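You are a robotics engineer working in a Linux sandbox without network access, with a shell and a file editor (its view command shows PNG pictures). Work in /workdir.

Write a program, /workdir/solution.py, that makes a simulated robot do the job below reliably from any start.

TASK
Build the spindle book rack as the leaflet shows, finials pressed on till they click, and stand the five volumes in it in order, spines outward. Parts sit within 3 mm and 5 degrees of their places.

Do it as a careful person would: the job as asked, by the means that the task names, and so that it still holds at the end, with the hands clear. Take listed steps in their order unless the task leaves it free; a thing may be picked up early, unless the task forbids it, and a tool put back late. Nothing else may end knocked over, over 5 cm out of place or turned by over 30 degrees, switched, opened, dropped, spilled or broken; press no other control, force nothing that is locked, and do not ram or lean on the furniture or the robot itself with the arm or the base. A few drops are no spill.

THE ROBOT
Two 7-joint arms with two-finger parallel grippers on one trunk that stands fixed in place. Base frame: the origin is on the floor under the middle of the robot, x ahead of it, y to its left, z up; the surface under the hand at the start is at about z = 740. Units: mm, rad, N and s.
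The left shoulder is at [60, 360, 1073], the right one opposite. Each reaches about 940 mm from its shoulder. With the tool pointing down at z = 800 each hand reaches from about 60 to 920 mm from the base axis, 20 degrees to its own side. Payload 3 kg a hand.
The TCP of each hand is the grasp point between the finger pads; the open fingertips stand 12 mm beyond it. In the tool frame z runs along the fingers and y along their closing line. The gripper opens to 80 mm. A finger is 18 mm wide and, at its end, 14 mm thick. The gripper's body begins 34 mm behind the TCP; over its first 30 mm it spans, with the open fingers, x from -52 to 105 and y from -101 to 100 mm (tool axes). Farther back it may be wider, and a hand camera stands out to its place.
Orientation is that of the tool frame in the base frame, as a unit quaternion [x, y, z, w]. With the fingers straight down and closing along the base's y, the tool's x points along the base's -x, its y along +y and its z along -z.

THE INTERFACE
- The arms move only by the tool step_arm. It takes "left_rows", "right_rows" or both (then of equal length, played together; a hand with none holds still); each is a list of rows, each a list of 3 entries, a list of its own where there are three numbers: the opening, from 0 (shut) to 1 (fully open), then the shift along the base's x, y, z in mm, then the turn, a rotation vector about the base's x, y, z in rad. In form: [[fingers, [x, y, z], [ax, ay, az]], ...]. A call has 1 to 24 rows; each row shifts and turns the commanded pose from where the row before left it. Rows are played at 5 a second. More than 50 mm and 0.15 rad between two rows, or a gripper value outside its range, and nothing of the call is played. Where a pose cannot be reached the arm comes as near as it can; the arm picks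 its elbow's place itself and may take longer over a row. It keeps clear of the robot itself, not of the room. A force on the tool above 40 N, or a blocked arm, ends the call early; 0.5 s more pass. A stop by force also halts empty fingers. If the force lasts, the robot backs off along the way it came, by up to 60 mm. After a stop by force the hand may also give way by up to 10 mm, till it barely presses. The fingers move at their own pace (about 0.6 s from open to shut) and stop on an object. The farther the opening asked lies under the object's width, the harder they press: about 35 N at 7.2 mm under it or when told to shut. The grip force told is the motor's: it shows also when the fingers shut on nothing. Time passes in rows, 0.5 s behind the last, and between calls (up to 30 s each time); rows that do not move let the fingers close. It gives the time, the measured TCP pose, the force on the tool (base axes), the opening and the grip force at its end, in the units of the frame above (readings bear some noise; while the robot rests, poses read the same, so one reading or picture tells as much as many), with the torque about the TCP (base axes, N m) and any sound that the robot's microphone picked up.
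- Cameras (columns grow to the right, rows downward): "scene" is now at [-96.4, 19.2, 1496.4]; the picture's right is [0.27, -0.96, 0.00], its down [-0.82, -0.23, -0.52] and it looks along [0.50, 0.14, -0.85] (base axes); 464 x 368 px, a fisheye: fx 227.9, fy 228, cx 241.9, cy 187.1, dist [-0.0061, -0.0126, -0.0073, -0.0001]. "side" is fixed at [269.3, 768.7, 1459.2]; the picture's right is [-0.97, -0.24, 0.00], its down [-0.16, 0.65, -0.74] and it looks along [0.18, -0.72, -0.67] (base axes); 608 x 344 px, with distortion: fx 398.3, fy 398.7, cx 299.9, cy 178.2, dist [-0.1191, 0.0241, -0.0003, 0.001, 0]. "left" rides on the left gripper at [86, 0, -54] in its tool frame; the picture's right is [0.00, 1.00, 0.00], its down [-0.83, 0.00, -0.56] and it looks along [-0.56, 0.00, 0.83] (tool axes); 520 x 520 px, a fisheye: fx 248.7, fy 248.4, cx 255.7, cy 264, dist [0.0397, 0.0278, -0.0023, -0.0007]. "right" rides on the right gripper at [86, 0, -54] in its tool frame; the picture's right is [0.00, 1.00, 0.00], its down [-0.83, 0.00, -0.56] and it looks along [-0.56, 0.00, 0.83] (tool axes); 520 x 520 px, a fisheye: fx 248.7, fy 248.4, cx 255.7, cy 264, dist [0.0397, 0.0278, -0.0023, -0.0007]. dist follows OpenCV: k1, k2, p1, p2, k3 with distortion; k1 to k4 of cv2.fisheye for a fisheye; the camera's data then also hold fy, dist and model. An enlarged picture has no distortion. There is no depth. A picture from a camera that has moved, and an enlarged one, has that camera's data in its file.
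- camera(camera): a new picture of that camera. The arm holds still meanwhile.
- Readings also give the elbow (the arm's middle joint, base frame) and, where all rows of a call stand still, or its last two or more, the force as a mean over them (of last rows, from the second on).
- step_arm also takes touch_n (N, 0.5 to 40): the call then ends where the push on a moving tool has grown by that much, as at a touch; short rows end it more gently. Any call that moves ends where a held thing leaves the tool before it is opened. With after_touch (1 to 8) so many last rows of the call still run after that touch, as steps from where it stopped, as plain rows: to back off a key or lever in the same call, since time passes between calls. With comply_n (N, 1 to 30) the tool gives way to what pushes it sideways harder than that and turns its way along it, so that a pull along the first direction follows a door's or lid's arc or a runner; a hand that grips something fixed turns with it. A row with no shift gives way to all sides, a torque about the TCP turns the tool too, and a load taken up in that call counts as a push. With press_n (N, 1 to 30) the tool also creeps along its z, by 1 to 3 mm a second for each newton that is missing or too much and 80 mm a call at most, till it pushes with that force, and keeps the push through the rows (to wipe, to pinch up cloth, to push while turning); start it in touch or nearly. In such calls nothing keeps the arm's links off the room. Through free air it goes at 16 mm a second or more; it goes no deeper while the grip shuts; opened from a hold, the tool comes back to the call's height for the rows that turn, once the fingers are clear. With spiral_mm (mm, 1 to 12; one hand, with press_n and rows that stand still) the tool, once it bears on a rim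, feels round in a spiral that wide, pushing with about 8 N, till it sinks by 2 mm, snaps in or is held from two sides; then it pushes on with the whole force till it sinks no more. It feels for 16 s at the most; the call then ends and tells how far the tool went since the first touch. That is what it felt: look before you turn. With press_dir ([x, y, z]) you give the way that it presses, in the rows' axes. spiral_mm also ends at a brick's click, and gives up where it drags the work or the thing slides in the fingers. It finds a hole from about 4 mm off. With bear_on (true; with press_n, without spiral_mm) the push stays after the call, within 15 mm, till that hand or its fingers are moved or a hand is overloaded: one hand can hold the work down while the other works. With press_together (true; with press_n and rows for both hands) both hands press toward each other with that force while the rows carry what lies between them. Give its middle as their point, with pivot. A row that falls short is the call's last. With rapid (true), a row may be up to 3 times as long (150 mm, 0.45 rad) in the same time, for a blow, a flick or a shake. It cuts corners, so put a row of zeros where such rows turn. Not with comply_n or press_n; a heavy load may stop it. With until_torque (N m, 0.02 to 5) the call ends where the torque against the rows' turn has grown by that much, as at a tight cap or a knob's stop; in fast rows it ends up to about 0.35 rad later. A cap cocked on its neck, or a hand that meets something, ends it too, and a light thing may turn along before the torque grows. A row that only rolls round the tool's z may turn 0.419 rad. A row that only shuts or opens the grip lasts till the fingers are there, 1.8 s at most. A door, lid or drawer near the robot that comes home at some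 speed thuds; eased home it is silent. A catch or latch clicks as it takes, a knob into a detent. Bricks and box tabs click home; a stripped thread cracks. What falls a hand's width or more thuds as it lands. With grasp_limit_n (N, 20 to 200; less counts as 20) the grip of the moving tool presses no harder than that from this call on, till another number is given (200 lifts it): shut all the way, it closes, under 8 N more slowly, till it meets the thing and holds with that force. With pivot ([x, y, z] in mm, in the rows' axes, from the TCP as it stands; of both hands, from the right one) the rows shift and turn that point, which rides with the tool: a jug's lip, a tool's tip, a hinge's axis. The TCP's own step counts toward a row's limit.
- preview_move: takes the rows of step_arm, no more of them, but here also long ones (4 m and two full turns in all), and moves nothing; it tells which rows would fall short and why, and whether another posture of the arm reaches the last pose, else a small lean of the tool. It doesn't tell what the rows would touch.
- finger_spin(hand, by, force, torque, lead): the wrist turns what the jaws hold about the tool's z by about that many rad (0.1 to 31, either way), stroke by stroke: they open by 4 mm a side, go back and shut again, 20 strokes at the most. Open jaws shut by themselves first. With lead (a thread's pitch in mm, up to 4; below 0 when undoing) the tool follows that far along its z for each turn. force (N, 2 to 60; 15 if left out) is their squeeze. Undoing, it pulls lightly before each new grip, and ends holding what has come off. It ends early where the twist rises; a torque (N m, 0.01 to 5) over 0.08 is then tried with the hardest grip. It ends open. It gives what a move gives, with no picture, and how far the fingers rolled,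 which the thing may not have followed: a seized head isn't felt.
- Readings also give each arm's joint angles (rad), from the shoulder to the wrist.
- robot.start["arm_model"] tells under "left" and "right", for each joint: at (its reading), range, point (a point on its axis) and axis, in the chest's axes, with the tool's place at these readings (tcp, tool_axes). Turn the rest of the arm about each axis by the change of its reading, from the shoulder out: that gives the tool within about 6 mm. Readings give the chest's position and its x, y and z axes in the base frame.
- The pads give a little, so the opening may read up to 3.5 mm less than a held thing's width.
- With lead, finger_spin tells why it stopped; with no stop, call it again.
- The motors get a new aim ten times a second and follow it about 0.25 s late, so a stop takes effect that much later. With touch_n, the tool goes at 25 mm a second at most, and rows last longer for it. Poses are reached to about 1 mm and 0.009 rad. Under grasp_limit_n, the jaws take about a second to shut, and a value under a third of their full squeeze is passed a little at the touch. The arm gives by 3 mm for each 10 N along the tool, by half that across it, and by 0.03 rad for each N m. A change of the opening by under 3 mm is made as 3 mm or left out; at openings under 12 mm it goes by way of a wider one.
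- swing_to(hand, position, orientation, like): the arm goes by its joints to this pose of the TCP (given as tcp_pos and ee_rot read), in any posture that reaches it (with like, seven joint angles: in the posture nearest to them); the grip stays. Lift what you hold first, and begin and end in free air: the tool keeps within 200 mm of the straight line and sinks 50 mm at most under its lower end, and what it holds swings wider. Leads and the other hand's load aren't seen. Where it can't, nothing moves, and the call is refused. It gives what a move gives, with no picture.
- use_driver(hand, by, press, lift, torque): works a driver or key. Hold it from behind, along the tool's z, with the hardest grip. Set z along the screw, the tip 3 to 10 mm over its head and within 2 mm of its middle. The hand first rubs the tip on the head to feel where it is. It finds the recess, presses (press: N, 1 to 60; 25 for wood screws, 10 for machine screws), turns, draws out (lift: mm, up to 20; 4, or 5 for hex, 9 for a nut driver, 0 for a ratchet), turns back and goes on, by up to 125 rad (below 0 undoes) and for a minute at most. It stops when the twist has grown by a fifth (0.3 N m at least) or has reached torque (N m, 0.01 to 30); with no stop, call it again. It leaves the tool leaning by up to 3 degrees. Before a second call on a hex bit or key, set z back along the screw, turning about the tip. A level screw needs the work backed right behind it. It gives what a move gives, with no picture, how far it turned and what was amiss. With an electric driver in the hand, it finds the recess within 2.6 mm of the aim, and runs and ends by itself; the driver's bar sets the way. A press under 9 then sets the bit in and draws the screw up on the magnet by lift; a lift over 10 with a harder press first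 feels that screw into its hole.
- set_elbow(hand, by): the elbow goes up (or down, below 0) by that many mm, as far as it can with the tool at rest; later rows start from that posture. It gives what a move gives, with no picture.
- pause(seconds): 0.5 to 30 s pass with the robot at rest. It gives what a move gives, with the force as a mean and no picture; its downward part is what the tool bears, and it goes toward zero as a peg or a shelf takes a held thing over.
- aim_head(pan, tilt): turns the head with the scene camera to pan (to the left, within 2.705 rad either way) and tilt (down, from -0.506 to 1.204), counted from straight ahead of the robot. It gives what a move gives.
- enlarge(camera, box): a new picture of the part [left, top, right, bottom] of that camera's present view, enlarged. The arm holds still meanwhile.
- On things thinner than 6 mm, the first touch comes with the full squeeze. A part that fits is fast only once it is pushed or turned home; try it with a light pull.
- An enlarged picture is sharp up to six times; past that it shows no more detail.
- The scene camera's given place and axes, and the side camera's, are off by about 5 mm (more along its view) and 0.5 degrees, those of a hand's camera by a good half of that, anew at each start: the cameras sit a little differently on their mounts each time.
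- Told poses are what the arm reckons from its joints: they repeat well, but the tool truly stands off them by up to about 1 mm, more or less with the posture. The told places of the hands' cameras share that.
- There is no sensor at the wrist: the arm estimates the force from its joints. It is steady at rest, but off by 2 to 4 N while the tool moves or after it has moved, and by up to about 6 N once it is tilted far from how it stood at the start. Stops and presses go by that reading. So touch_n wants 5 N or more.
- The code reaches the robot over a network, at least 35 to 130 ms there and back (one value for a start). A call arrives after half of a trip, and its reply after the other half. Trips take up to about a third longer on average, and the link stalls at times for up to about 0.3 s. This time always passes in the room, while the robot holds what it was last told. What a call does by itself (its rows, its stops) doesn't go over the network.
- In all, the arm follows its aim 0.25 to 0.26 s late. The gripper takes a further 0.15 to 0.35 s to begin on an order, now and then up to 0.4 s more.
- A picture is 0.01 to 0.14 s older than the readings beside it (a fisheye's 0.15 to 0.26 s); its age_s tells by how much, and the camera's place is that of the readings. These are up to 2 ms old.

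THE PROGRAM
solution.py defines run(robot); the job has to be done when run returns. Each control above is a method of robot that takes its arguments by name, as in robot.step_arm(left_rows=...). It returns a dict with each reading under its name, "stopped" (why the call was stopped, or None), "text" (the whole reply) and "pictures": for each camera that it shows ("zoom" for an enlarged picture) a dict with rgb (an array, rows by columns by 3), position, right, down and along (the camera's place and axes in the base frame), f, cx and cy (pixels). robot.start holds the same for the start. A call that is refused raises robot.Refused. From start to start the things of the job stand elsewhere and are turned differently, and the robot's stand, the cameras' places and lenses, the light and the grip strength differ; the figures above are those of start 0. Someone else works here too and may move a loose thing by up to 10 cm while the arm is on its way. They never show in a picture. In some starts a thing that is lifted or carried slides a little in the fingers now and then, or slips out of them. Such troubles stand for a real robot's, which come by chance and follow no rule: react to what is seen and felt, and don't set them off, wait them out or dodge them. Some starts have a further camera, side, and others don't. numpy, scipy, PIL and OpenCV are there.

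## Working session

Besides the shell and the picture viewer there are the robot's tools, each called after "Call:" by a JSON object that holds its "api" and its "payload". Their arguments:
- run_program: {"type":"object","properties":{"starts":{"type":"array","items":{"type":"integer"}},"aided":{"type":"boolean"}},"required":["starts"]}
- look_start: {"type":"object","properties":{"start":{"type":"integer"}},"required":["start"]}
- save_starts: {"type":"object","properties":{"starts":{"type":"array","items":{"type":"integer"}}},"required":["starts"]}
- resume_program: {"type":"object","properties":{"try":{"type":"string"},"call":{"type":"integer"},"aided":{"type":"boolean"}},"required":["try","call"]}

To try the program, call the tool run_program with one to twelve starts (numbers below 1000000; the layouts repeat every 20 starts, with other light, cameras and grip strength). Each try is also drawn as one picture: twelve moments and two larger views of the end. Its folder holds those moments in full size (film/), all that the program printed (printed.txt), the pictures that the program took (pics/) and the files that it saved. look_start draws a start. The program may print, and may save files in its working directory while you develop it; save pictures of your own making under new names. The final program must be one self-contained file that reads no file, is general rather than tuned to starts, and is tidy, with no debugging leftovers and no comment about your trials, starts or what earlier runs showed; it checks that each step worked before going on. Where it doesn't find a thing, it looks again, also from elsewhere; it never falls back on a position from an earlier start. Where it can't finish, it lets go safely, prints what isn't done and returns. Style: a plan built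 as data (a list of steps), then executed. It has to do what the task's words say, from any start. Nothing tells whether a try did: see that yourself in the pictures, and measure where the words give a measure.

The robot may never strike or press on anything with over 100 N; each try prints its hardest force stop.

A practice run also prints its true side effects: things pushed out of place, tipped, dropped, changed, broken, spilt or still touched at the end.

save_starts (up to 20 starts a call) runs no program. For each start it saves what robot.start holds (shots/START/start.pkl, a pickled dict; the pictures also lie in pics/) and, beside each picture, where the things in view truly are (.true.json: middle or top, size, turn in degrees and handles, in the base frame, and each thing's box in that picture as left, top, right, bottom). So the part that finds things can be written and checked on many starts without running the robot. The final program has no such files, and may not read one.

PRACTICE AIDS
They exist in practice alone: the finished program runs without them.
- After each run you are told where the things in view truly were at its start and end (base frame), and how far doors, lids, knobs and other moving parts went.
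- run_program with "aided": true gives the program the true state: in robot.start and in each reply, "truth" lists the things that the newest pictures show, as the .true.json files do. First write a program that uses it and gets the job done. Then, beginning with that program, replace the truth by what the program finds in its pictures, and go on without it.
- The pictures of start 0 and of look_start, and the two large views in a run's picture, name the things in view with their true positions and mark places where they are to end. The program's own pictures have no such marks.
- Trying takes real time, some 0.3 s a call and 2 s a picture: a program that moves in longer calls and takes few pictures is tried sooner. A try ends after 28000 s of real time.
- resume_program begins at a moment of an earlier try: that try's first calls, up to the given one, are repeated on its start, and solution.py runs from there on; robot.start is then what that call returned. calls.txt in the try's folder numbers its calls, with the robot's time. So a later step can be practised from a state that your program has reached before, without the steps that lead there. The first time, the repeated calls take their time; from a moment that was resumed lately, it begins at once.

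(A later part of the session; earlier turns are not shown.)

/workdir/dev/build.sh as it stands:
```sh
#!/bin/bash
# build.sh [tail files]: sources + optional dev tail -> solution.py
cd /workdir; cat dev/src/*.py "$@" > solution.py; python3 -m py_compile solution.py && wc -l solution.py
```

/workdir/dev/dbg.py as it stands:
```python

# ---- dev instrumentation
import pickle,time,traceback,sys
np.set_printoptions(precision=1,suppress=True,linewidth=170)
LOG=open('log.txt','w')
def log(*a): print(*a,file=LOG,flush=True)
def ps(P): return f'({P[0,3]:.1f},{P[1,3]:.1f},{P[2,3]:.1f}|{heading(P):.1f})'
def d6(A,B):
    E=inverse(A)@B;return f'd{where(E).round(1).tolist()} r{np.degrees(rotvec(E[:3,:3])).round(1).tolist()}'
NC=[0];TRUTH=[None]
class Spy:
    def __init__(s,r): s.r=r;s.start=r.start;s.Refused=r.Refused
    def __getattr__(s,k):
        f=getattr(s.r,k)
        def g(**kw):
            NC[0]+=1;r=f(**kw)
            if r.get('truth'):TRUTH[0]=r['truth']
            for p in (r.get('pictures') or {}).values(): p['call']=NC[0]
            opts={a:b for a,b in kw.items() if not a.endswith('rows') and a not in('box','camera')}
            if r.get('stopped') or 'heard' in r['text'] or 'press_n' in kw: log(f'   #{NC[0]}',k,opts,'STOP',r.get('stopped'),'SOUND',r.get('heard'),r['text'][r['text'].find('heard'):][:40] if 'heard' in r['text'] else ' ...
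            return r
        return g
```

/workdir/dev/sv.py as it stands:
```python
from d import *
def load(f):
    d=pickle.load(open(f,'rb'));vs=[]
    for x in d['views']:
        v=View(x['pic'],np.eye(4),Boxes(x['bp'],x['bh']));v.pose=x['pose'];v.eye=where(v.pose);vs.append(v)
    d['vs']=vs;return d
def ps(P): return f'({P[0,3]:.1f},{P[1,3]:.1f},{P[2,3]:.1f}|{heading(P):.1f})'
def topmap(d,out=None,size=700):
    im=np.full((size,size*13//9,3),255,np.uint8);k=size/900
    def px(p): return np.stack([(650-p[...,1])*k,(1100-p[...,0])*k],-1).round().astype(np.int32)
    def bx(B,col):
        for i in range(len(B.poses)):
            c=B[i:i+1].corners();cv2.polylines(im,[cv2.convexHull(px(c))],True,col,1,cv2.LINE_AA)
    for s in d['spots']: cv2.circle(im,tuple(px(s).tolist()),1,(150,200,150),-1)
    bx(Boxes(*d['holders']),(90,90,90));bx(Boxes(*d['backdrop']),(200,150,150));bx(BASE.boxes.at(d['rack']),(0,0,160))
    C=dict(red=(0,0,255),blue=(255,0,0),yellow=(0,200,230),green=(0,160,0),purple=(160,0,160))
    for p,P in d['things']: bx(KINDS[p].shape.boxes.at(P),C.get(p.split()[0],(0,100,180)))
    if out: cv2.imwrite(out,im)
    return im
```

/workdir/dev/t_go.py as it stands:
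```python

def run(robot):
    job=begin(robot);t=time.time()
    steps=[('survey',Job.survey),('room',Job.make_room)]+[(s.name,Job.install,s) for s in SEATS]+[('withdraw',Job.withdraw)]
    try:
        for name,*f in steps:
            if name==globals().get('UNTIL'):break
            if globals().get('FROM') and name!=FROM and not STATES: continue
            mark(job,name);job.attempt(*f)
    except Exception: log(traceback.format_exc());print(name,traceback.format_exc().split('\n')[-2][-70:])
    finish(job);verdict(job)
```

```bash
cd /workdir && tail -c +29001 dev/src/60_*; cat dev/src/70_*; cat dev/dry2.sh dev/sm.sh dev/lg.sh dev/res.py dev/ed.py
```

```text
# ---------------------------------------------------------------- the plan

PLAN = [
    ("find the parts", Job.survey),
    ("make room for the hands", Job.make_room),
    *[(f"fit {seat.name}", Job.install, seat) for seat in SEATS],
    ("take the hands away", Job.withdraw),
]


def run(robot):
    job = Job(robot)
    for done, (name, *step) in enumerate(PLAN):
        try:
            job.attempt(*step)
        except (Trouble, robot.Refused) as trouble:
            job.abandon()
            print(f"Could not {name}: {trouble}.")
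            print("Not done:", ", ".join(name for name, *_ in PLAN[done:]))
            return
    print("The rack is built and the five volumes stand in it.")
#!/bin/bash
cd /workdir/dev;export OMP_NUM_THREADS=1 OPENBLAS_NUM_THREADS=1
echo "$@" | xargs -n 3 -P 2 python3 dry.py 2>&1 | sort -V | cut -c1-${COLS:-250}
#!/bin/bash
# sm.sh RUN : troubles and stops with the step they came in
for d in /workdir/runs/$1*; do echo "== $(basename $d) $(tail -1 $d/printed.txt | cut -c1-80)"; awk '/^#[0-9]+ [a-z_]+/{step=$0} /!!/{m=$0; sub(/^ */,"",m); if(m!=last||step!=ls)print substr(step,1,40) " | " substr(m,1,120); last=m; ls=step}' $d/log.txt | head -${2:-12}; done
#!/bin/bash
# lg.sh RUN FROMPATTERN [lines] : condensed log
sed -n "/$2/,\$p" /workdir/runs/$1*/log.txt | grep -v -E 'watch_rack|-> True| aim | insert | bring | inspect [lr]' | sed 's/; the commanded pose.*SOUND/ SOUND/; s/the force on the tool changed by as much as was asked/TOUCH/' | head -${3:-60} | cut -c1-${4:-160}
# res.py RUN STEPNAME -> dev/resume.py with the embedded state; prints the call number
import pickle,glob,sys,zlib,base64
run=sorted(glob.glob(f'/workdir/runs/{sys.argv[1]}*'))[-1];d=pickle.load(open(run+'/rec.pkl','rb'))
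s=[s for n,s in d['states'] if n==sys.argv[2]][-1]
open('/workdir/dev/resume.py','w').write(f"RESUME={base64.b64encode(zlib.compress(pickle.dumps(dict(state=s,start=d['start']))))!r}\nFROM={sys.argv[2]!r}\n")
print(run.split('/')[-1],s['call'])
def sub(p,a,b,n=1):
    import glob
    p=p if '/' in p else glob.glob(f'/workdir/dev/src/{p}*')[0]
    s=open(p).read();assert s.count(a)>=1,(p,a);open(p,'w').write(s.replace(a,b) if n==0 else s.replace(a,b,n))
def between(p,a,b,new):
    import glob
    p=p if '/' in p else glob.glob(f'/workdir/dev/src/{p}*')[0]
    s=open(p).read();i=s.index(a);j=s.index(b,i) if b else len(s);open(p,'w').write(s[:i]+new+s[j:])
```

```bash
cd /workdir && time dev/dry2.sh 0 3 g5 g7 044_start203 044_start208; dev/build.sh dev/dbg.py dev/t_main.py dev/t_go.py
```

```text
0 ok 54s drawn 21 ~long  ~finia ~finia ~finia
3 ok 39s drawn 21 ~finia ~finia ~finia
044_start203 ok 42s drawn 11 ~finia ~finia ~finia
044_start208 ok 43s drawn 21 ~long  ~finia
g5 ok 43s drawn 21 ~finia ~finia ~finia
g7 ok 50s drawn 21 ~PUSH-short ~short ~finia ~finia ~finia
2320 solution.py
real	2m17.176s
user	4m3.960s
sys	0m1.361s
```

Call:
{"api": "run_program", "payload": {"starts": [200,203,208,211,215,216,240,241,242,245,246,247], "aided": true}}

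```text
start 200: the program ran to its end; ended at 1586 s after 1107 calls; force stops 0; side effects: none; picture: runs/046_start200/film.png
truly, at the start (base frame, mm): rack base middle [518.0, 125.0, 757.0], turned -90.0 degrees; spindle middle [580.0, -64.0, 796.0], turned 1.0 degrees; spindle middle [581.0, -114.0, 796.0], turned 1.0 degrees; spindle middle [581.0, -164.0, 796.0], turned 1.0 degrees; spindle middle [582.0, -214.0, 796.0], turned 1.0 degrees; long rail middle [361.0, 132.0, 747.0], turned -78.0 degrees; short rail middle [299.0, 255.0, 747.0], turned 1.0 degrees; short rail middle [337.0, -110.0, 747.0], turned 163.0 degrees; divider middle [478.0, -110.0, 784.0], turned -90.0 degrees; divider middle [478.0, -158.0, 784.0], turned -90.0 degrees; divider middle [478.0, -206.0, 784.0], turned -90.0 degrees; divider middle [478.0, -254.0, 784.0], turned -90.0 degrees; red volume middle [553.0, 432.0, 817.0], turned -95.0 degrees; blue volume middle [409.0, 346.0, 817.0], turned -95.0 degrees; yellow volume middle [547.0, 366.0, 817.0], turned -95.0 degrees; green volume middle [541.0, 300.0, 817.0], turned -95.0 degrees
truly, at the end (base frame, mm): rack base middle [498.0, 125.0, 757.0], turned -90.0 degrees; spindle middle [554.0, 227.0, 808.0], turned -46.0 degrees; spindle middle [442.0, 23.0, 808.0], turned 15.0 degrees; spindle middle [442.0, 227.0, 808.0], turned 46.0 degrees; spindle middle [554.0, 23.0, 808.0], turned 31.0 degrees; long rail middle [554.0, 125.0, 839.0], turned -90.0 degrees; short rail middle [499.0, 23.0, 839.0], turned -89.0 degrees; short rail middle [498.0, 227.0, 839.0], turned -90.0 degrees; divider middle [490.0, 184.0, 796.0], turned 90.0 degrees; divider middle [489.0, 144.0, 796.0], turned -90.0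 degrees; divider middle [489.0, 105.0, 796.0], turned -90.0 degrees; divider middle [490.0, 65.0, 796.0], turned -90.0 degrees; red volume middle [487.0, 203.0, 845.0], turned -90.0 degrees; blue volume middle [491.0, 163.0, 845.0], turned -90.0 degrees; yellow volume middle [489.0, 123.0, 845.0], turned -90.0 degrees; green volume middle [491.0, 85.0, 845.0], turned -90.0 degrees
off: volume 1:[0.4, -3.0, 0.0]t0 1 clicks 4 332 MB

start 203: the program ran to its end; ended at 1503 s after 990 calls; force stops 0; side effects: none; picture: runs/046_start203/film.png
truly, at the start (base frame, mm): rack base middle [562.0, 72.0, 757.0], turned -93.0 degrees; spindle middle [635.0, -91.0, 796.0], turned 0.0 degrees; spindle middle [635.0, -141.0, 796.0], turned 0.0 degrees; spindle middle [636.0, -191.0, 796.0], turned 0.0 degrees; spindle middle [636.0, -241.0, 796.0], turned 0.0 degrees; long rail middle [385.0, 73.0, 747.0], turned 89.0 degrees; short rail middle [357.0, -124.0, 747.0], turned 149.0 degrees; short rail middle [391.0, -313.0, 747.0], turned -140.0 degrees; divider middle [522.0, -107.0, 784.0], turned -89.0 degrees; divider middle [522.0, -155.0, 784.0], turned -89.0 degrees; divider middle [523.0, -203.0, 784.0], turned -89.0 degrees; divider middle [523.0, -251.0, 784.0], turned -89.0 degrees; red volume middle [606.0, 397.0, 817.0], turned -95.0 degrees; blue volume middle [461.0, 312.0, 817.0], turned -95.0 degrees; yellow volume middle [600.0, 332.0, 817.0], turned -95.0 degrees; green volume middle [594.0, 266.0, 817.0], turned -95.0 degrees
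truly, at the end (base frame, mm): rack base middle [549.0, 73.0, 757.0], turned -92.0 degrees; spindle middle [610.0, 173.0, 808.0], turned -33.0 degrees; spindle middle [489.0, -26.0, 808.0], turned 29.0 degrees; spindle middle [498.0, 177.0, 808.0], turned 42.0 degrees; spindle middle [601.0, -30.0, 808.0], turned 12.0 degrees; long rail middle [605.0, 71.0, 839.0], turned 88.0 degrees; short rail middle [553.0, 175.0, 839.0], turned -92.0 degrees; short rail middle [546.0, -28.0, 839.0], turned -92.0 degrees; divider middle [539.0, 14.0, 796.0], turned -92.0 degrees; divider middle [540.0, 54.0, 796.0], turned -92.0 degrees; divider middle [542.0, 94.0, 796.0], turned -92.0 degrees; divider middle [544.0, 133.0, 796.0], turned -92.0 degrees; red volume middle [542.0, 151.0, 845.0], turned -93.0 degrees; blue volume middle [545.0, 112.0, 845.0], turned -92.0 degrees; yellow volume middle [541.0, 76.0, 845.0], turned -92.0 degrees; green volume middle [542.0, 35.0, 845.0], turned -92.0 degrees
off: 0 clicks 4 326 MB

start 208: the program ran to its end; ended at 960 s after 580 calls; force stops 0; side effects: none; picture: runs/046_start208/film.png
truly, at the start (base frame, mm): rack base middle [720.0, 34.0, 757.0], turned -93.0 degrees; spindle middle [777.0, -172.0, 796.0], turned 0.0 degrees; spindle middle [777.0, -222.0, 796.0], turned 0.0 degrees; spindle middle [777.0, -272.0, 796.0], turned 0.0 degrees; spindle middle [777.0, -322.0, 796.0], turned 0.0 degrees; long rail middle [590.0, 50.0, 747.0], turned -84.0 degrees; short rail middle [522.0, 94.0, 747.0], turned 12.0 degrees; short rail middle [510.0, -310.0, 747.0], turned -8.0 degrees; divider middle [654.0, -151.0, 784.0], turned -87.0 degrees; divider middle [656.0, -199.0, 784.0], turned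 -87.0 degrees; divider middle [658.0, -247.0, 784.0], turned -87.0 degrees; divider middle [661.0, -295.0, 784.0], turned -87.0 degrees; red volume middle [750.0, 340.0, 817.0], turned -92.0 degrees; blue volume middle [611.0, 244.0, 817.0], turned -92.0 degrees; yellow volume middle [748.0, 274.0, 817.0], turned -92.0 degrees; green volume middle [747.0, 208.0, 817.0], turned -92.0 degrees
truly, at the end (base frame, mm): rack base middle [691.0, 36.0, 757.0], turned -93.0 degrees; spindle middle [777.0, -172.0, 796.0], turned 0.0 degrees; spindle middle [777.0, -222.0, 796.0], turned 0.0 degrees; spindle middle [777.0, -272.0, 796.0], turned 0.0 degrees; spindle middle [777.0, -322.0, 796.0], turned 0.0 degrees; long rail middle [592.0, -482.0, 747.0], turned 161.0 degrees; short rail middle [522.0, 94.0, 747.0], turned 12.0 degrees; short rail middle [510.0, -310.0, 747.0], turned -8.0 degrees; divider middle [686.0, 95.0, 796.0], turned -93.0 degrees; divider middle [541.0, -542.0, 785.0], turned 89.0 degrees; divider middle [682.0, 17.0, 796.0], turned -94.0 degrees; divider middle [684.0, 56.0, 796.0], turned -93.0 degrees; red volume middle [750.0, 340.0, 817.0], turned -92.0 degrees; blue volume middle [611.0, 244.0, 817.0], turned -92.0 degrees; yellow volume middle [748.0, 274.0, 817.0], turned -92.0 degrees; green volume middle [747.0, 208.0, 817.0], turned -92.0 degrees
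divider 4 <run_path>.Trouble: the divider is not where it was
off: divider 4:[-39.4, 0.0, 0.0]t0 back left spindle:[304.7, 40.8, -12.0]t0 back right spindle:[101.7, 40.8, -12.0]t0 front left spindle:[304.7, 152.8, -12.0]t0 12 clicks 0 320 MB

start 211: the program ran to its end; ended at 459 s after 207 calls; force stops 0; side effects: rack base is still touched; picture: runs/046_start211/film.png
truly, at the start (base frame, mm): rack base middle [766.0, 12.0, 757.0], turned -95.0 degrees; spindle middle [845.0, -160.0, 796.0], turned 0.0 degrees; spindle middle [845.0, -210.0, 796.0], turned 0.0 degrees; spindle middle [845.0, -260.0, 796.0], turned 0.0 degrees; spindle middle [845.0, -310.0, 796.0], turned 0.0 degrees; long rail middle [634.0, -32.0, 747.0], turned -98.0 degrees; short rail middle [569.0, -101.0, 747.0], turned 179.0 degrees; short rail middle [506.0, 39.0, 747.0], turned -175.0 degrees; divider middle [740.0, -169.0, 784.0], turned -86.0 degrees; divider middle [744.0, -216.0, 784.0], turned -86.0 degrees; divider middle [747.0, -264.0, 784.0], turned -86.0 degrees; divider middle [750.0, -312.0, 784.0], turned -86.0 degrees; red volume middle [813.0, 331.0, 817.0], turned -90.0 degrees; blue volume middle [677.0, 232.0, 817.0], turned -90.0 degrees; yellow volume middle [813.0, 265.0, 817.0], turned -90.0 degrees; green volume middle [813.0, 199.0, 817.0], turned -90.0 degrees
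truly, at the end (base frame, mm): rack base middle [766.0, 12.0, 757.0], turned -95.0 degrees; spindle middle [845.0, -160.0, 796.0], turned 0.0 degrees; spindle middle [845.0, -210.0, 796.0], turned 0.0 degrees; spindle middle [845.0, -260.0, 796.0], turned 0.0 degrees; spindle middle [845.0, -310.0, 796.0], turned 0.0 degrees; long rail middle [650.0, -490.0, 747.0], turned 165.0 degrees; short rail middle [569.0, -101.0, 747.0], turned 179.0 degrees; short rail middle [506.0, 39.0, 747.0], turned -175.0 degrees; divider middle [740.0, -169.0, 784.0], turned -86.0 degrees; divider middle [744.0, -216.0, 784.0], turned -86.0 degrees; divider middle [747.0, -264.0, 784.0], turned -86.0 degrees; divider middle [750.0, -312.0, 784.0], turned -86.0 degrees; red volume middle [813.0, 331.0, 817.0], turned -90.0 degrees; blue volume middle [677.0, 232.0, 817.0], turned -90.0 degrees; yellow volume middle [813.0, 265.0, 817.0], turned -90.0 degrees; green volume middle [813.0, 199.0, 817.0], turned -90.0 degrees
room <run_path>.Trouble: the fingers met something behind the base
off: divider 1:[241.4, -2.1, -12.0]t0 divider 2:[202.2, -2.1, -12.0]t0 divider 3:[163.0, -2.1, -12.0]t0 divider 4:[123.8, -2.1, -12.0]t0 15 clicks 0 313 MB

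start 215: the program ran to its end; ended at 1606 s after 972 calls; force stops 0; side effects: none; picture: runs/046_start215/film.png
truly, at the start (base frame, mm): rack base middle [710.0, 170.0, 757.0], turned -90.0 degrees; spindle middle [798.0, 4.0, 796.0], turned -2.0 degrees; spindle middle [796.0, -46.0, 796.0], turned -2.0 degrees; spindle middle [794.0, -96.0, 796.0], turned -2.0 degrees; spindle middle [792.0, -146.0, 796.0], turned -2.0 degrees; long rail middle [811.0, 188.0, 747.0], turned 90.0 degrees; short rail middle [523.0, 296.0, 747.0], turned 13.0 degrees; short rail middle [640.0, -266.0, 747.0], turned -155.0 degrees; divider middle [694.0, 7.0, 784.0], turned -89.0 degrees; divider middle [694.0, -41.0, 784.0], turned -89.0 degrees; divider middle [695.0, -89.0, 784.0], turned -89.0 degrees; divider middle [695.0, -137.0, 784.0], turned -89.0 degrees; red volume middle [763.0, 481.0, 817.0], turned -90.0 degrees; blue volume middle [627.0, 382.0, 817.0], turned -90.0 degrees; yellow volume middle [763.0, 415.0, 817.0], turned -90.0 degrees; green volume middle [763.0, 349.0, 817.0], turned -90.0 degrees
truly, at the end (base frame, mm): rack base middle [513.0, 170.0, 757.0], turned -90.0 degrees; spindle middle [568.0, 272.0, 808.0], turned 30.0 degrees; spindle middle [458.0, 68.0, 808.0], turned 15.0 degrees; spindle middle [456.0, 271.0, 808.0], turned 46.0 degrees; spindle middle [569.0, 68.0, 808.0], turned 30.0 degrees; long rail middle [569.0, 170.0, 839.0], turned 91.0 degrees; short rail middle [512.0, 271.0, 839.0], turned -90.0 degrees; short rail middle [514.0, 68.0, 839.0], turned -90.0 degrees; divider middle [504.0, 228.0, 796.0], turned -90.0 degrees; divider middle [505.0, 189.0, 796.0], turned -90.0 degrees; divider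 middle [505.0, 110.0, 796.0], turned -90.0 degrees; divider middle [505.0, 150.0, 796.0], turned -89.0 degrees; red volume middle [503.0, 249.0, 845.0], turned -90.0 degrees; blue volume middle [506.0, 208.0, 845.0], turned -89.0 degrees; yellow volume middle [505.0, 169.0, 845.0], turned -90.0 degrees; green volume middle [506.0, 129.0, 845.0], turned -90.0 degrees
off: 0 clicks 4 308 MB

start 216: the program ran to its end; ended at 1618 s after 1052 calls; force stops 0; side effects: none; picture: runs/046_start216/film.png
truly, at the start (base frame, mm): rack base middle [716.0, -31.0, 757.0], turned -89.0 degrees; spindle middle [798.0, -228.0, 796.0], turned -1.0 degrees; spindle middle [798.0, -278.0, 796.0], turned -1.0 degrees; spindle middle [797.0, -328.0, 796.0], turned -1.0 degrees; spindle middle [796.0, -378.0, 796.0], turned -1.0 degrees; long rail middle [586.0, -26.0, 747.0], turned -101.0 degrees; short rail middle [531.0, 197.0, 747.0], turned 167.0 degrees; short rail middle [533.0, -225.0, 747.0], turned -114.0 degrees; divider middle [691.0, -200.0, 784.0], turned -93.0 degrees; divider middle [689.0, -248.0, 784.0], turned -93.0 degrees; divider middle [686.0, -296.0, 784.0], turned -93.0 degrees; divider middle [684.0, -344.0, 784.0], turned -93.0 degrees; red volume middle [763.0, 281.0, 817.0], turned -90.0 degrees; blue volume middle [627.0, 182.0, 817.0], turned -90.0 degrees; yellow volume middle [763.0, 215.0, 817.0], turned -90.0 degrees; green volume middle [763.0, 149.0, 817.0], turned -90.0 degrees
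truly, at the end (base frame, mm): rack base middle [696.0, -32.0, 757.0], turned -89.0 degrees; spindle middle [642.0, -135.0, 808.0], turned 16.0 degrees; spindle middle [639.0, 68.0, 808.0], turned 45.0 degrees; spindle middle [754.0, -134.0, 808.0], turned 16.0 degrees; spindle middle [751.0, 70.0, 808.0], turned 46.0 degrees; long rail middle [753.0, -32.0, 839.0], turned -89.0 degrees; short rail middle [698.0, -135.0, 839.0], turned -89.0 degrees; short rail middle [695.0, 69.0, 839.0], turned -89.0 degrees; divider middle [689.0, -92.0, 796.0], turned -89.0 degrees; divider middle [688.0, -52.0, 796.0], turned -89.0 degrees; divider middle [687.0, -13.0, 796.0], turned -89.0 degrees; divider middle [687.0, 27.0, 796.0], turned -89.0 degrees; red volume middle [689.0, 45.0, 845.0], turned -89.0 degrees; blue volume middle [688.0, 7.0, 845.0], turned -89.0 degrees; yellow volume middle [688.0, -34.0, 845.0], turned -89.0 degrees; green volume middle [690.0, -72.0, 845.0], turned -89.0 degrees
off: 0 clicks 4 319 MB

start 240: the program ran to its end; ended at 1499 s after 1003 calls; force stops 0; side effects: none; picture: runs/046_start240/film.png
truly, at the start (base frame, mm): rack base middle [518.0, 125.0, 757.0], turned -90.0 degrees; spindle middle [580.0, -64.0, 796.0], turned 1.0 degrees; spindle middle [581.0, -114.0, 796.0], turned 1.0 degrees; spindle middle [581.0, -164.0, 796.0], turned 1.0 degrees; spindle middle [582.0, -214.0, 796.0], turned 1.0 degrees; long rail middle [361.0, 132.0, 747.0], turned -78.0 degrees; short rail middle [299.0, 255.0, 747.0], turned 1.0 degrees; short rail middle [337.0, -110.0, 747.0], turned 163.0 degrees; divider middle [478.0, -110.0, 784.0], turned -90.0 degrees; divider middle [478.0, -158.0, 784.0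], turned -90.0 degrees; divider middle [478.0, -206.0, 784.0], turned -90.0 degrees; divider middle [478.0, -254.0, 784.0], turned -90.0 degrees; red volume middle [553.0, 432.0, 817.0], turned -95.0 degrees; blue volume middle [409.0, 346.0, 817.0], turned -95.0 degrees; yellow volume middle [547.0, 366.0, 817.0], turned -95.0 degrees; green volume middle [541.0, 300.0, 817.0], turned -95.0 degrees
truly, at the end (base frame, mm): rack base middle [497.0, 125.0, 757.0], turned -90.0 degrees; spindle middle [554.0, 227.0, 808.0], turned -45.0 degrees; spindle middle [442.0, 23.0, 808.0], turned 15.0 degrees; spindle middle [442.0, 227.0, 808.0], turned 45.0 degrees; spindle middle [554.0, 24.0, 808.0], turned 30.0 degrees; long rail middle [554.0, 125.0, 839.0], turned -90.0 degrees; short rail middle [498.0, 23.0, 839.0], turned -90.0 degrees; short rail middle [498.0, 226.0, 839.0], turned -90.0 degrees; divider middle [489.0, 184.0, 796.0], turned -90.0 degrees; divider middle [489.0, 145.0, 796.0], turned -90.0 degrees; divider middle [489.0, 105.0, 796.0], turned -90.0 degrees; divider middle [489.0, 66.0, 796.0], turned -90.0 degrees; red volume middle [489.0, 204.0, 845.0], turned -90.0 degrees; blue volume middle [490.0, 164.0, 845.0], turned -90.0 degrees; yellow volume middle [491.0, 126.0, 845.0], turned -90.0 degrees; green volume middle [490.0, 85.0, 845.0], turned -90.0 degrees
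off: 0 clicks 4 330 MB

start 241: the program ran to its end; ended at 1364 s after 884 calls; force stops 0; side effects: none; picture: runs/046_start241/film.png
truly, at the start (base frame, mm): rack base middle [510.0, 18.0, 757.0], turned 86.0 degrees; spindle middle [595.0, -164.0, 796.0], turned -4.0 degrees; spindle middle [592.0, -214.0, 796.0], turned -4.0 degrees; spindle middle [588.0, -264.0, 796.0], turned -4.0 degrees; spindle middle [585.0, -314.0, 796.0], turned -4.0 degrees; long rail middle [352.0, 43.0, 747.0], turned -87.0 degrees; short rail middle [288.0, -11.0, 747.0], turned -14.0 degrees; short rail middle [322.0, -290.0, 747.0], turned 176.0 degrees; divider middle [485.0, -163.0, 784.0], turned -90.0 degrees; divider middle [485.0, -211.0, 784.0], turned -90.0 degrees; divider middle [485.0, -259.0, 784.0], turned -90.0 degrees; divider middle [485.0, -307.0, 784.0], turned -90.0 degrees; red volume middle [553.0, 338.0, 817.0], turned -98.0 degrees; blue volume middle [405.0, 259.0, 817.0], turned -98.0 degrees; yellow volume middle [544.0, 273.0, 817.0], turned -98.0 degrees; green volume middle [535.0, 207.0, 817.0], turned -98.0 degrees
truly, at the end (base frame, mm): rack base middle [510.0, 18.0, 757.0], turned 86.0 degrees; spindle middle [573.0, 117.0, 808.0], turned -34.0 degrees; spindle middle [560.0, -86.0, 808.0], turned 13.0 degrees; spindle middle [461.0, 123.0, 808.0], turned 41.0 degrees; spindle middle [448.0, -80.0, 808.0], turned 27.0 degrees; long rail middle [455.0, 22.0, 839.0], turned -94.0 degrees; short rail middle [505.0, -83.0, 839.0], turned 87.0 degrees; short rail middle [517.0, 120.0, 839.0], turned 86.0 degrees; divider middle [514.0, -41.0, 796.0], turned -94.0 degrees; divider middle [517.0, -2.0,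 796.0], turned -94.0 degrees; divider middle [519.0, 38.0, 796.0], turned -93.0 degrees; divider middle [523.0, 77.0, 796.0], turned -94.0 degrees; red volume middle [515.0, -60.0, 845.0], turned 86.0 degrees; blue volume middle [514.0, -21.0, 845.0], turned 87.0 degrees; yellow volume middle [518.0, 20.0, 845.0], turned 87.0 degrees; green volume middle [519.0, 56.0, 845.0], turned 86.0 degrees
off: 0 clicks 4 321 MB

start 242: the program ran to its end; ended at 1386 s after 871 calls; force stops 0; side effects: rack finial2 is still touched; rack end1 does not stay where it was left; rack back does not stay where it was left; picture: runs/046_start242/film.png
truly, at the start (base frame, mm): rack base middle [727.0, 135.0, 757.0], turned -90.0 degrees; spindle middle [795.0, -60.0, 796.0], turned 0.0 degrees; spindle middle [795.0, -110.0, 796.0], turned 0.0 degrees; spindle middle [795.0, -160.0, 796.0], turned 0.0 degrees; spindle middle [795.0, -210.0, 796.0], turned 0.0 degrees; long rail middle [506.0, -25.0, 747.0], turned 89.0 degrees; short rail middle [494.0, 235.0, 747.0], turned 8.0 degrees; short rail middle [457.0, -10.0, 747.0], turned -179.0 degrees; divider middle [675.0, -48.0, 784.0], turned -87.0 degrees; divider middle [678.0, -96.0, 784.0], turned -87.0 degrees; divider middle [680.0, -144.0, 784.0], turned -87.0 degrees; divider middle [682.0, -192.0, 784.0], turned -87.0 degrees; red volume middle [746.0, 451.0, 817.0], turned -86.0 degrees; blue volume middle [617.0, 344.0, 817.0], turned -86.0 degrees; yellow volume middle [750.0, 385.0, 817.0], turned -86.0 degrees; green volume middle [754.0, 319.0, 817.0], turned -86.0 degrees
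truly, at the end (base frame, mm): rack base middle [698.0, 135.0, 757.0], turned -90.0 degrees; spindle middle [633.0, 38.0, 1029.0], turned 51.0 degrees; spindle middle [639.0, 32.0, 809.0], turned 14.0 degrees; spindle middle [641.0, 237.0, 808.0], turned 30.0 degrees; spindle middle [759.0, 34.0, 809.0], turned 13.0 degrees; long rail middle [641.0, -65.0, 1052.0], turned 86.0 degrees; short rail middle [693.0, 31.0, 837.0], turned -90.0 degrees; short rail middle [599.0, 34.0, 1082.0], turned -88.0 degrees; divider middle [689.0, 194.0, 796.0], turned -90.0 degrees; divider middle [689.0, 155.0, 796.0], turned -90.0 degrees; divider middle [690.0, 76.0, 796.0], turned -90.0 degrees; divider middle [690.0, 115.0, 796.0], turned -90.0 degrees; red volume middle [746.0, 451.0, 817.0], turned -86.0 degrees; blue volume middle [617.0, 344.0, 817.0], turned -86.0 degrees; yellow volume middle [750.0, 385.0, 817.0], turned -86.0 degrees; green volume middle [754.0, 319.0, 817.0], turned -86.0 degrees
back left finial <run_path>.Trouble: the rack is not to be seen
off: back left spindle:[-0.5, -113.0, 0.0]t0 back right spindle:[-0.5, 5.0, 1.0]t6 front right spindle:[1.5, -3.0, 1.0]t4 back rail:[200.0, -113.0, 213.0]t29 10 clicks 1 322 MB

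start 245: the program ran to its end; ended at 1356 s after 874 calls; force stops 0; side effects: none; picture: runs/046_start245/film.png
truly, at the start (base frame, mm): rack base middle [717.0, 52.0, 757.0], turned -90.0 degrees; spindle middle [795.0, -110.0, 796.0], turned 0.0 degrees; spindle middle [795.0, -160.0, 796.0], turned 0.0 degrees; spindle middle [795.0, -210.0, 796.0], turned 0.0 degrees; spindle middle [795.0, -260.0, 796.0], turned 0.0 degrees; long rail middle [591.0, 9.0, 747.0], turned -91.0 degrees; short rail middle [486.0, 97.0, 747.0], turned -4.0 degrees; short rail middle [526.0, -152.0, 747.0], turned 93.0 degrees; divider middle [684.0, -135.0, 784.0], turned -91.0 degrees; divider middle [684.0, -183.0, 784.0], turned -91.0 degrees; divider middle [683.0, -231.0, 784.0], turned -91.0 degrees; divider middle [682.0, -279.0, 784.0], turned -91.0 degrees; red volume middle [763.0, 381.0, 817.0], turned -90.0 degrees; blue volume middle [627.0, 282.0, 817.0], turned -90.0 degrees; yellow volume middle [763.0, 315.0, 817.0], turned -90.0 degrees; green volume middle [763.0, 249.0, 817.0], turned -90.0 degrees
truly, at the end (base frame, mm): rack base middle [697.0, 53.0, 757.0], turned -90.0 degrees; spindle middle [641.0, -49.0, 808.0], turned 15.0 degrees; spindle middle [640.0, 154.0, 808.0], turned 16.0 degrees; spindle middle [753.0, -49.0, 808.0], turned 15.0 degrees; spindle middle [752.0, 155.0, 808.0], turned 46.0 degrees; long rail middle [753.0, 53.0, 839.0], turned -90.0 degrees; short rail middle [697.0, -49.0, 839.0], turned -90.0 degrees; short rail middle [696.0, 155.0, 839.0], turned -90.0 degrees; divider middle [689.0, -6.0, 796.0], turned -90.0 degrees; divider middle [689.0, 33.0, 796.0], turned -90.0 degrees;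 divider middle [688.0, 72.0, 796.0], turned -90.0 degrees; divider middle [688.0, 112.0, 796.0], turned -90.0 degrees; red volume middle [687.0, 132.0, 845.0], turned -90.0 degrees; blue volume middle [690.0, 93.0, 845.0], turned -89.0 degrees; yellow volume middle [688.0, 52.0, 845.0], turned -90.0 degrees; green volume middle [687.0, 15.0, 845.0], turned -90.0 degrees
off: 0 clicks 4 317 MB

start 246: the program ran to its end; ended at 1525 s after 951 calls; force stops 0; side effects: none; picture: runs/046_start246/film.png
truly, at the start (base frame, mm): rack base middle [582.0, 58.0, 757.0], turned -92.0 degrees; spindle middle [645.0, -110.0, 796.0], turned 0.0 degrees; spindle middle [645.0, -160.0, 796.0], turned 0.0 degrees; spindle middle [645.0, -210.0, 796.0], turned 0.0 degrees; spindle middle [645.0, -260.0, 796.0], turned 0.0 degrees; long rail middle [454.0, 96.0, 747.0], turned -101.0 degrees; short rail middle [383.0, 153.0, 747.0], turned -175.0 degrees; short rail middle [374.0, -89.0, 747.0], turned 49.0 degrees; divider middle [549.0, -152.0, 784.0], turned -94.0 degrees; divider middle [545.0, -200.0, 784.0], turned -94.0 degrees; divider middle [542.0, -248.0, 784.0], turned -94.0 degrees; divider middle [539.0, -296.0, 784.0], turned -94.0 degrees; red volume middle [605.0, 395.0, 817.0], turned -90.0 degrees; blue volume middle [469.0, 296.0, 817.0], turned -90.0 degrees; yellow volume middle [605.0, 329.0, 817.0], turned -90.0 degrees; green volume middle [605.0, 263.0, 817.0], turned -90.0 degrees
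truly, at the end (base frame, mm): rack base middle [542.0, 60.0, 757.0], turned -91.0 degrees; spindle middle [487.0, 163.0, 808.0], turned -16.0 degrees; spindle middle [485.0, -41.0, 808.0], turned 30.0 degrees; spindle middle [597.0, -42.0, 808.0], turned 14.0 degrees; spindle middle [599.0, 161.0, 808.0], turned 30.0 degrees; long rail middle [598.0, 59.0, 839.0], turned -91.0 degrees; short rail middle [541.0, -42.0, 839.0], turned -91.0 degrees; short rail middle [543.0, 162.0, 839.0], turned -91.0 degrees; divider middle [532.0, 1.0, 796.0], turned -91.0 degrees; divider middle [533.0, 41.0, 796.0], turned -91.0 degrees; divider middle [533.0, 80.0, 796.0], turned -91.0 degrees; divider middle [534.0, 120.0, 796.0], turned -91.0 degrees; red volume middle [534.0, 140.0, 845.0], turned -91.0 degrees; blue volume middle [537.0, 100.0, 845.0], turned -91.0 degrees; yellow volume middle [535.0, 59.0, 845.0], turned -91.0 degrees; green volume middle [534.0, 21.0, 845.0], turned -91.0 degrees
off: 0 clicks 4 307 MB

start 247: the program ran to its end; ended at 1809 s after 1202 calls; force stops 0; side effects: none; picture: runs/046_start247/film.png
truly, at the start (base frame, mm): rack base middle [516.0, 64.0, 757.0], turned -91.0 degrees; spindle middle [592.0, -97.0, 796.0], turned 0.0 degrees; spindle middle [593.0, -147.0, 796.0], turned 0.0 degrees; spindle middle [593.0, -197.0, 796.0], turned 0.0 degrees; spindle middle [593.0, -247.0, 796.0], turned 0.0 degrees; long rail middle [376.0, 34.0, 747.0], turned -89.0 degrees; short rail middle [330.0, 152.0, 747.0], turned 0.0 degrees; short rail middle [551.0, -326.0, 747.0], turned -81.0 degrees; divider middle [480.0, -101.0, 784.0], turned -90.0 degrees; divider middle [480.0, -149.0, 784.0], turned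 -90.0 degrees; divider middle [480.0, -197.0, 784.0], turned -90.0 degrees; divider middle [480.0, -245.0, 784.0], turned -90.0 degrees; red volume middle [549.0, 393.0, 817.0], turned -92.0 degrees; blue volume middle [410.0, 298.0, 817.0], turned -92.0 degrees; yellow volume middle [547.0, 327.0, 817.0], turned -92.0 degrees; green volume middle [545.0, 261.0, 817.0], turned -92.0 degrees
truly, at the end (base frame, mm): rack base middle [495.0, 65.0, 757.0], turned -91.0 degrees; spindle middle [438.0, -36.0, 808.0], turned 30.0 degrees; spindle middle [441.0, 167.0, 808.0], turned 45.0 degrees; spindle middle [550.0, -38.0, 808.0], turned 14.0 degrees; spindle middle [553.0, 165.0, 808.0], turned 45.0 degrees; long rail middle [552.0, 63.0, 839.0], turned -91.0 degrees; short rail middle [498.0, 166.0, 839.0], turned -91.0 degrees; short rail middle [494.0, -37.0, 839.0], turned -91.0 degrees; divider middle [488.0, 124.0, 796.0], turned -91.0 degrees; divider middle [488.0, 85.0, 796.0], turned -91.0 degrees; divider middle [487.0, 45.0, 796.0], turned -91.0 degrees; divider middle [486.0, 6.0, 796.0], turned -91.0 degrees; red volume middle [489.0, 143.0, 845.0], turned -91.0 degrees; blue volume middle [490.0, 103.0, 845.0], turned -91.0 degrees; yellow volume middle [487.0, 64.0, 845.0], turned -91.0 degrees; green volume middle [488.0, 25.0, 845.0], turned -91.0 degrees
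off: 0 clicks 4 346 MB
```

```bash
cd /workdir; dev/sm.sh 046 14
```

```text
== 046_start200 off: volume 1:[0.4, -3.0, 0.0]t0 1 clicks 4 332 MB
#123 install divider 1 | !! the left hand was stopped on its way
#180 install divider 1 | !! the right hand was stopped on its way
#287 install divider 3 | !! the divider did not come along
#662 install back left finial | !! the right hand finds no free way
#747 install back right finial | !! the right hand finds no free way
#873 install front right finial | !! the finial lies otherwise than it did
== 046_start203 off: 0 clicks 4 326 MB
#80 make_room | !! the rack is not where it was
#354 install back rail | !! the long rail is not where it was
#399 install back rail | !! the long rail cannot be got at
#686 install front left finial | !! the finial lies otherwise than it did
#731 install front right finial | !! the finial lies otherwise than it did
== 046_start208 off: divider 4:[-39.4, 0.0, 0.0]t0 back left spindle:[304.7, 40.8, -12.0]t0 back
#227 install divider 4 | !! the right hand was stopped on its way
#274 install divider 4 | !! the divider is not where it was
#342 install divider 4 | !! the right hand was stopped on its way
#367 install divider 4 | !! the divider is not where it was
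#409 install divider 4 | !! the right hand was stopped on its way
#434 install divider 4 | !! the divider is not where it was
#476 install divider 4 | !! the right hand was stopped on its way
#501 install divider 4 | !! the divider is not where it was
#547 install divider 4 | !! the right hand was stopped on its way
#573 install divider 4 | !! the divider is not where it was
== 046_start211 off: divider 1:[241.4, -2.1, -12.0]t0 divider 2:[202.2, -2.1, -12.0]t0 divider 3
#84 make_room | !! the fingers met something behind the base
#126 make_room | !! the fingers met something behind the base
#135 make_room | !! the fingers met something behind the base
#144 make_room | !! the fingers met something behind the base
#153 make_room | !! the fingers met something behind the base
#162 make_room | !! the fingers met something behind the base
#171 make_room | !! the fingers met something behind the base
#180 make_room | !! the fingers met something behind the base
#189 make_room | !! the fingers met something behind the base
#198 make_room | !! the fingers met something behind the base
== 046_start215 off: 0 clicks 4 308 MB
== 046_start216 off: 0 clicks 4 319 MB
#122 install divider 1 | !! the divider 1 does not sit right
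#634 install back right finial | !! the finial is not where it was
#835 install volume 1 | !! the left hand was stopped on its way
== 046_start240 off: 0 clicks 4 330 MB
#80 make_room | !! the right hand was stopped on its way
#534 install back left finial | !! the right hand finds no free way
#632 install back right finial | !! the right hand finds no free way
== 046_start241 off: 0 clicks 4 321 MB
#430 install right rail | !! there is no room for the hand at the right rail
#564 install front left finial | !! the finial lies otherwise than it did
== 046_start242 off: back left spindle:[-0.5, -113.0, 0.0]t0 back right spindle:[-0.5, 5.0, 1.0]
#520 install back left finial | !! the left hand was stopped on its way
#644 install back left finial | !! the back left finial does not sit right
#716 install back left finial | !! the rack is not to be seen
#742 install back left finial | !! the rack is not to be seen
#760 install back left finial | !! the rack is not to be seen
#778 install back left finial | !! the rack is not to be seen
#796 install back left finial | !! the rack is not to be seen
#814 install back left finial | !! the rack is not to be seen
#833 install back left finial | !! the rack is not to be seen
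#851 install back left finial | !! the rack is not to be seen
== 046_start245 off: 0 clicks 4 317 MB
#79 make_room | !! the rack is not where it was
#421 install left rail | !! the short rail lies otherwise than it did
#428 install left rail | !! the short rail lies otherwise than it did
== 046_start246 off: 0 clicks 4 307 MB
#469 install right rail | !! the right rail does not sit right
#526 install right rail | !! the short rail lies otherwise than it did
#532 install right rail | !! the short rail lies otherwise than it did
#539 install right rail | !! the short rail lies otherwise than it did
#550 install right rail | !! the short rail lies otherwise than it did
#718 install front right finial | !! the right arm does not reach that far
== 046_start247 off: 0 clicks 4 346 MB
#80 make_room | !! the right hand was stopped on its way
#480 install right rail | !! the right rail does not sit right
#531 install right rail | !! the short rail lies otherwise than it did
#537 install right rail | !! the short rail lies otherwise than it did
#544 install right rail | !! the short rail lies otherwise than it did
#551 install right rail | !! the short rail lies otherwise than it did
#558 install right rail | !! the right rail does not sit right
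#641 install back left finial | !! the right hand was stopped on its way
#768 install back left finial | !! the right hand finds no free way
#977 install volume 1 | !! the left hand was stopped on its way
```

```bash
cd /workdir && dev/lg.sh 046_start211 'make_room' 50 190; cat dev/r.py
```

```text
#84 make_room
 #84 roomy_pose
  -> (735.3,14.0,740.0|-95.0)  (4s)
 #84 detour long rail(632.6,-33.0,740.0|82.4) back rail
  -> (Way[right c1.8 [633.0, -33.0, 754.0] yaw82 lean[0.0, 0.0] rel0.0],Way[right c1.5 [650.0, -490.0, 754.0] yaw-15 lean[0.0, 0.0] rel0.0])  
 #84 relocate long rail(632.6,-33.0,740.0|82.4) Way[right c1.8 [633.0, -33.0, 754.0] yaw82 lean[0.0, 0.0] rel0.0] Way[right c1.5 [650.0, -490.0, 754.0] yaw-15 lean[0.0, 0.0] rel0.0]
  #84 grasp long rail(632.6,-33.0,740.0|82.4) Way[right c1.8 [633.0, -33.0, 754.0] yaw82 lean[0.0, 0.0] rel0.0]
   #89 lift_elbow left (160.1,720.0,1020.5|-105.0) q [-0.6, -0.6, -0.7] -> [-0.9, -0.5, -0.4] plan [-1.3, -0.5, -0.0] 0.1
   resting @95 s0.84 d[0.5, -1.0, 0.3] r[0.0, 0.0, 0.1]
   -> None gap17.1 
  #99 set_down Way[right c1.5 [650.0, -490.0, 754.0] yaw-15 lean[0.0, 0.0] rel0.0]
   load @105 s0.82 d[-0.5, -0.2, -1.7] r[0.0, 0.1, 0.0] T[0.1, 0.8, -0.2] y-0 t0
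   resting @110 s0.78 d[-0.2, 0.5, 0.9] r[0.0, 0.0, -0.3]
 #110 draw_rack (735.3,14.0,740.0|-95.0)
   #115 lift_elbow right (160.8,-720.5,1019.7|105.2) q [-0.7, -0.6, -0.6] -> [-0.8, -0.5, -0.5] plan [-1.3, -0.5, 0.0] 0.4
   re_rack @121 s0.91 d[-0.9, 0.4, 0.1] r[0.0, 0.0, -0.0] T[0.4, -0.2, -0.1] y0 t0
   #125 step_arm {'touch_n': 8} STOP stopped in row 5 (left hand): TOUCH SOUND None 
  !! the fingers met something behind the base
 !! the fingers met something behind the base
#125 recover 0
#126 make_room
 #126 roomy_pose
  -> (735.7,14.8,740.1|-95.1)  (5s)
 #126 draw_rack (735.7,14.8,740.1|-95.1)
   re_rack @130 s0.92 d[-0.0, 0.0, -0.2] r[0.0, 0.0, -0.1] T[0.4, -0.2, 0.2] y0 t0
   #134 step_arm {'touch_n': 8} STOP stopped in row 6 (left hand): TOUCH SOUND None 
  !! the fingers met something behind the base
 !! the fingers met something behind the base
#134 recover 1
#135 make_room
 #135 roomy_pose
  -> (735.8,14.9,739.8|-95.1)  (4s)
 #135 draw_rack (735.8,14.9,739.8|-95.1)
   re_rack @139 s0.92 d[-0.0, -0.1, -0.2] r[0.0, 0.0, -0.1] T[0.4, -0.3, 0.2] y0 t0
   #143 step_arm {'touch_n': 8} STOP stopped in row 5 (left hand): TOUCH SOUND None 
  !! the fingers met something behind the base
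 !! the fingers met something behind the base
#143 recover 2
#144 make_room
 #144 roomy_pose
  -> (735.7,15.0,739.8|-95.2)  (4s)
 #144 draw_rack (735.7,15.0,739.8|-95.2)
   re_rack @148 s0.91 d[-0.2, -0.2, -0.2] r[0.0, 0.0, 0.1] T[0.6, -0.4, 0.2] y0 t0
   #152 step_arm {'touch_n': 8} STOP stopped in row 6 (left hand): TOUCH SOUND None 
  !! the fingers met something behind the base
 !! the fingers met something behind the base
#152 recover 3
#153 make_room
 #153 roomy_pose
  -> (735.5,15.1,739.8|-95.1)  (4s)
from sv import *
import os
def rd(tag):
    g=sorted(glob.glob(f'/workdir/runs/{tag}*'));return g[-1]
def rec(tag):
    d=pickle.load(open(rd(tag)+'/rec.pkl','rb'));d['V']={}
    class L(dict):
        def __missing__(s,c):
            x=min(d['views'],key=lambda x:abs(x['call']-c))
            x['pic']['rgb']=cv2.imdecode(np.frombuffer(x['png'],np.uint8),1)
            v=View(x['pic'],x['tool'],np.eye(4),Boxes(x['bp'],x['bh']));v.pose=x['pose'];v.eye=where(v.pose);v.tool=x['tool'];v.gap=x['gap'];v.call=c;v.hand=x['hand'];s[c]=v;return v
    d['V']=L();return d
def overlay(d,c,gain=1.4,dots=True):
    im=np.clip(d['V'][c].lens['rgb'][:,:,::-1]*float(gain),0,255).astype(np.uint8).copy();k=0
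    for call,who,s,pts,known in d['fits']:
        if call==c:
            col=[(0,255,0),(255,0,255),(0,255,255)][k%3];k+=1
            if dots:
                for p,kn in zip(pts,known): cv2.circle(im,tuple((p*8).round().astype(int).tolist()),8,col if kn else(255,255,0),-1,cv2.LINE_AA,3)
            cv2.putText(im,f'{who} {s:.2f}',(4,16+16*k),0,.5,col)
    cv2.putText(im,f'#{c}',(4,16),0,.55,(255,255,255),2);return im
def mkworld(d,name):
    s=[s for n,s in d['states'] if n==name][-1] if isinstance(name,str) else d['states'][name][1]
    class R:start=d['start']
    W=World();hands=[Hand(R,'right'),Hand(R,'left')]
    W.rack=s['rack'];W.leaflet=s['leaflet'];W.spots=s['spots'];W.backdrop=Boxes(*s['backdrop']);W.__dict__.update(s['extra'])
    W.holders=Shape(Boxes(*s['holders'][0]),s['hedges'],cores=Boxes(*s['holders'][1]))
    W.things=[Thing(p,P,None if k is None else SEATS[k]) for p,P,k in s['things']]
    for h,x in zip(hands,s['hands']): h.mount=x.get('mount',h.mount)
    return W,hands
def wmap(W,size=500): return topmap(dict(spots=W.spots,holders=(W.holders.boxes.poses,W.holders.boxes.halves),backdrop=(W.backdrop.poses,W.backdrop.halves),rack=W.rack,things=[(t.part,t.pose) for t in W.things]),size=size)
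if __name__=='__main__':
    ims=[]
    for a in sys.argv[1:]:
        if '_' in a: d=rec(a)
        elif a.startswith('map'): ims.append(cv2.resize(wmap(mkworld(d,int(a[3:] or -1))[0],720),(520,360),interpolation=cv2.INTER_AREA))
        elif a.endswith('n'): ims.append(overlay(d,int(a[:-1]),dots=False))
        else: ims.append(overlay(d,int(a)))
    mont(ims,'/workdir/tmp/o.png',min(len(ims),3))
```

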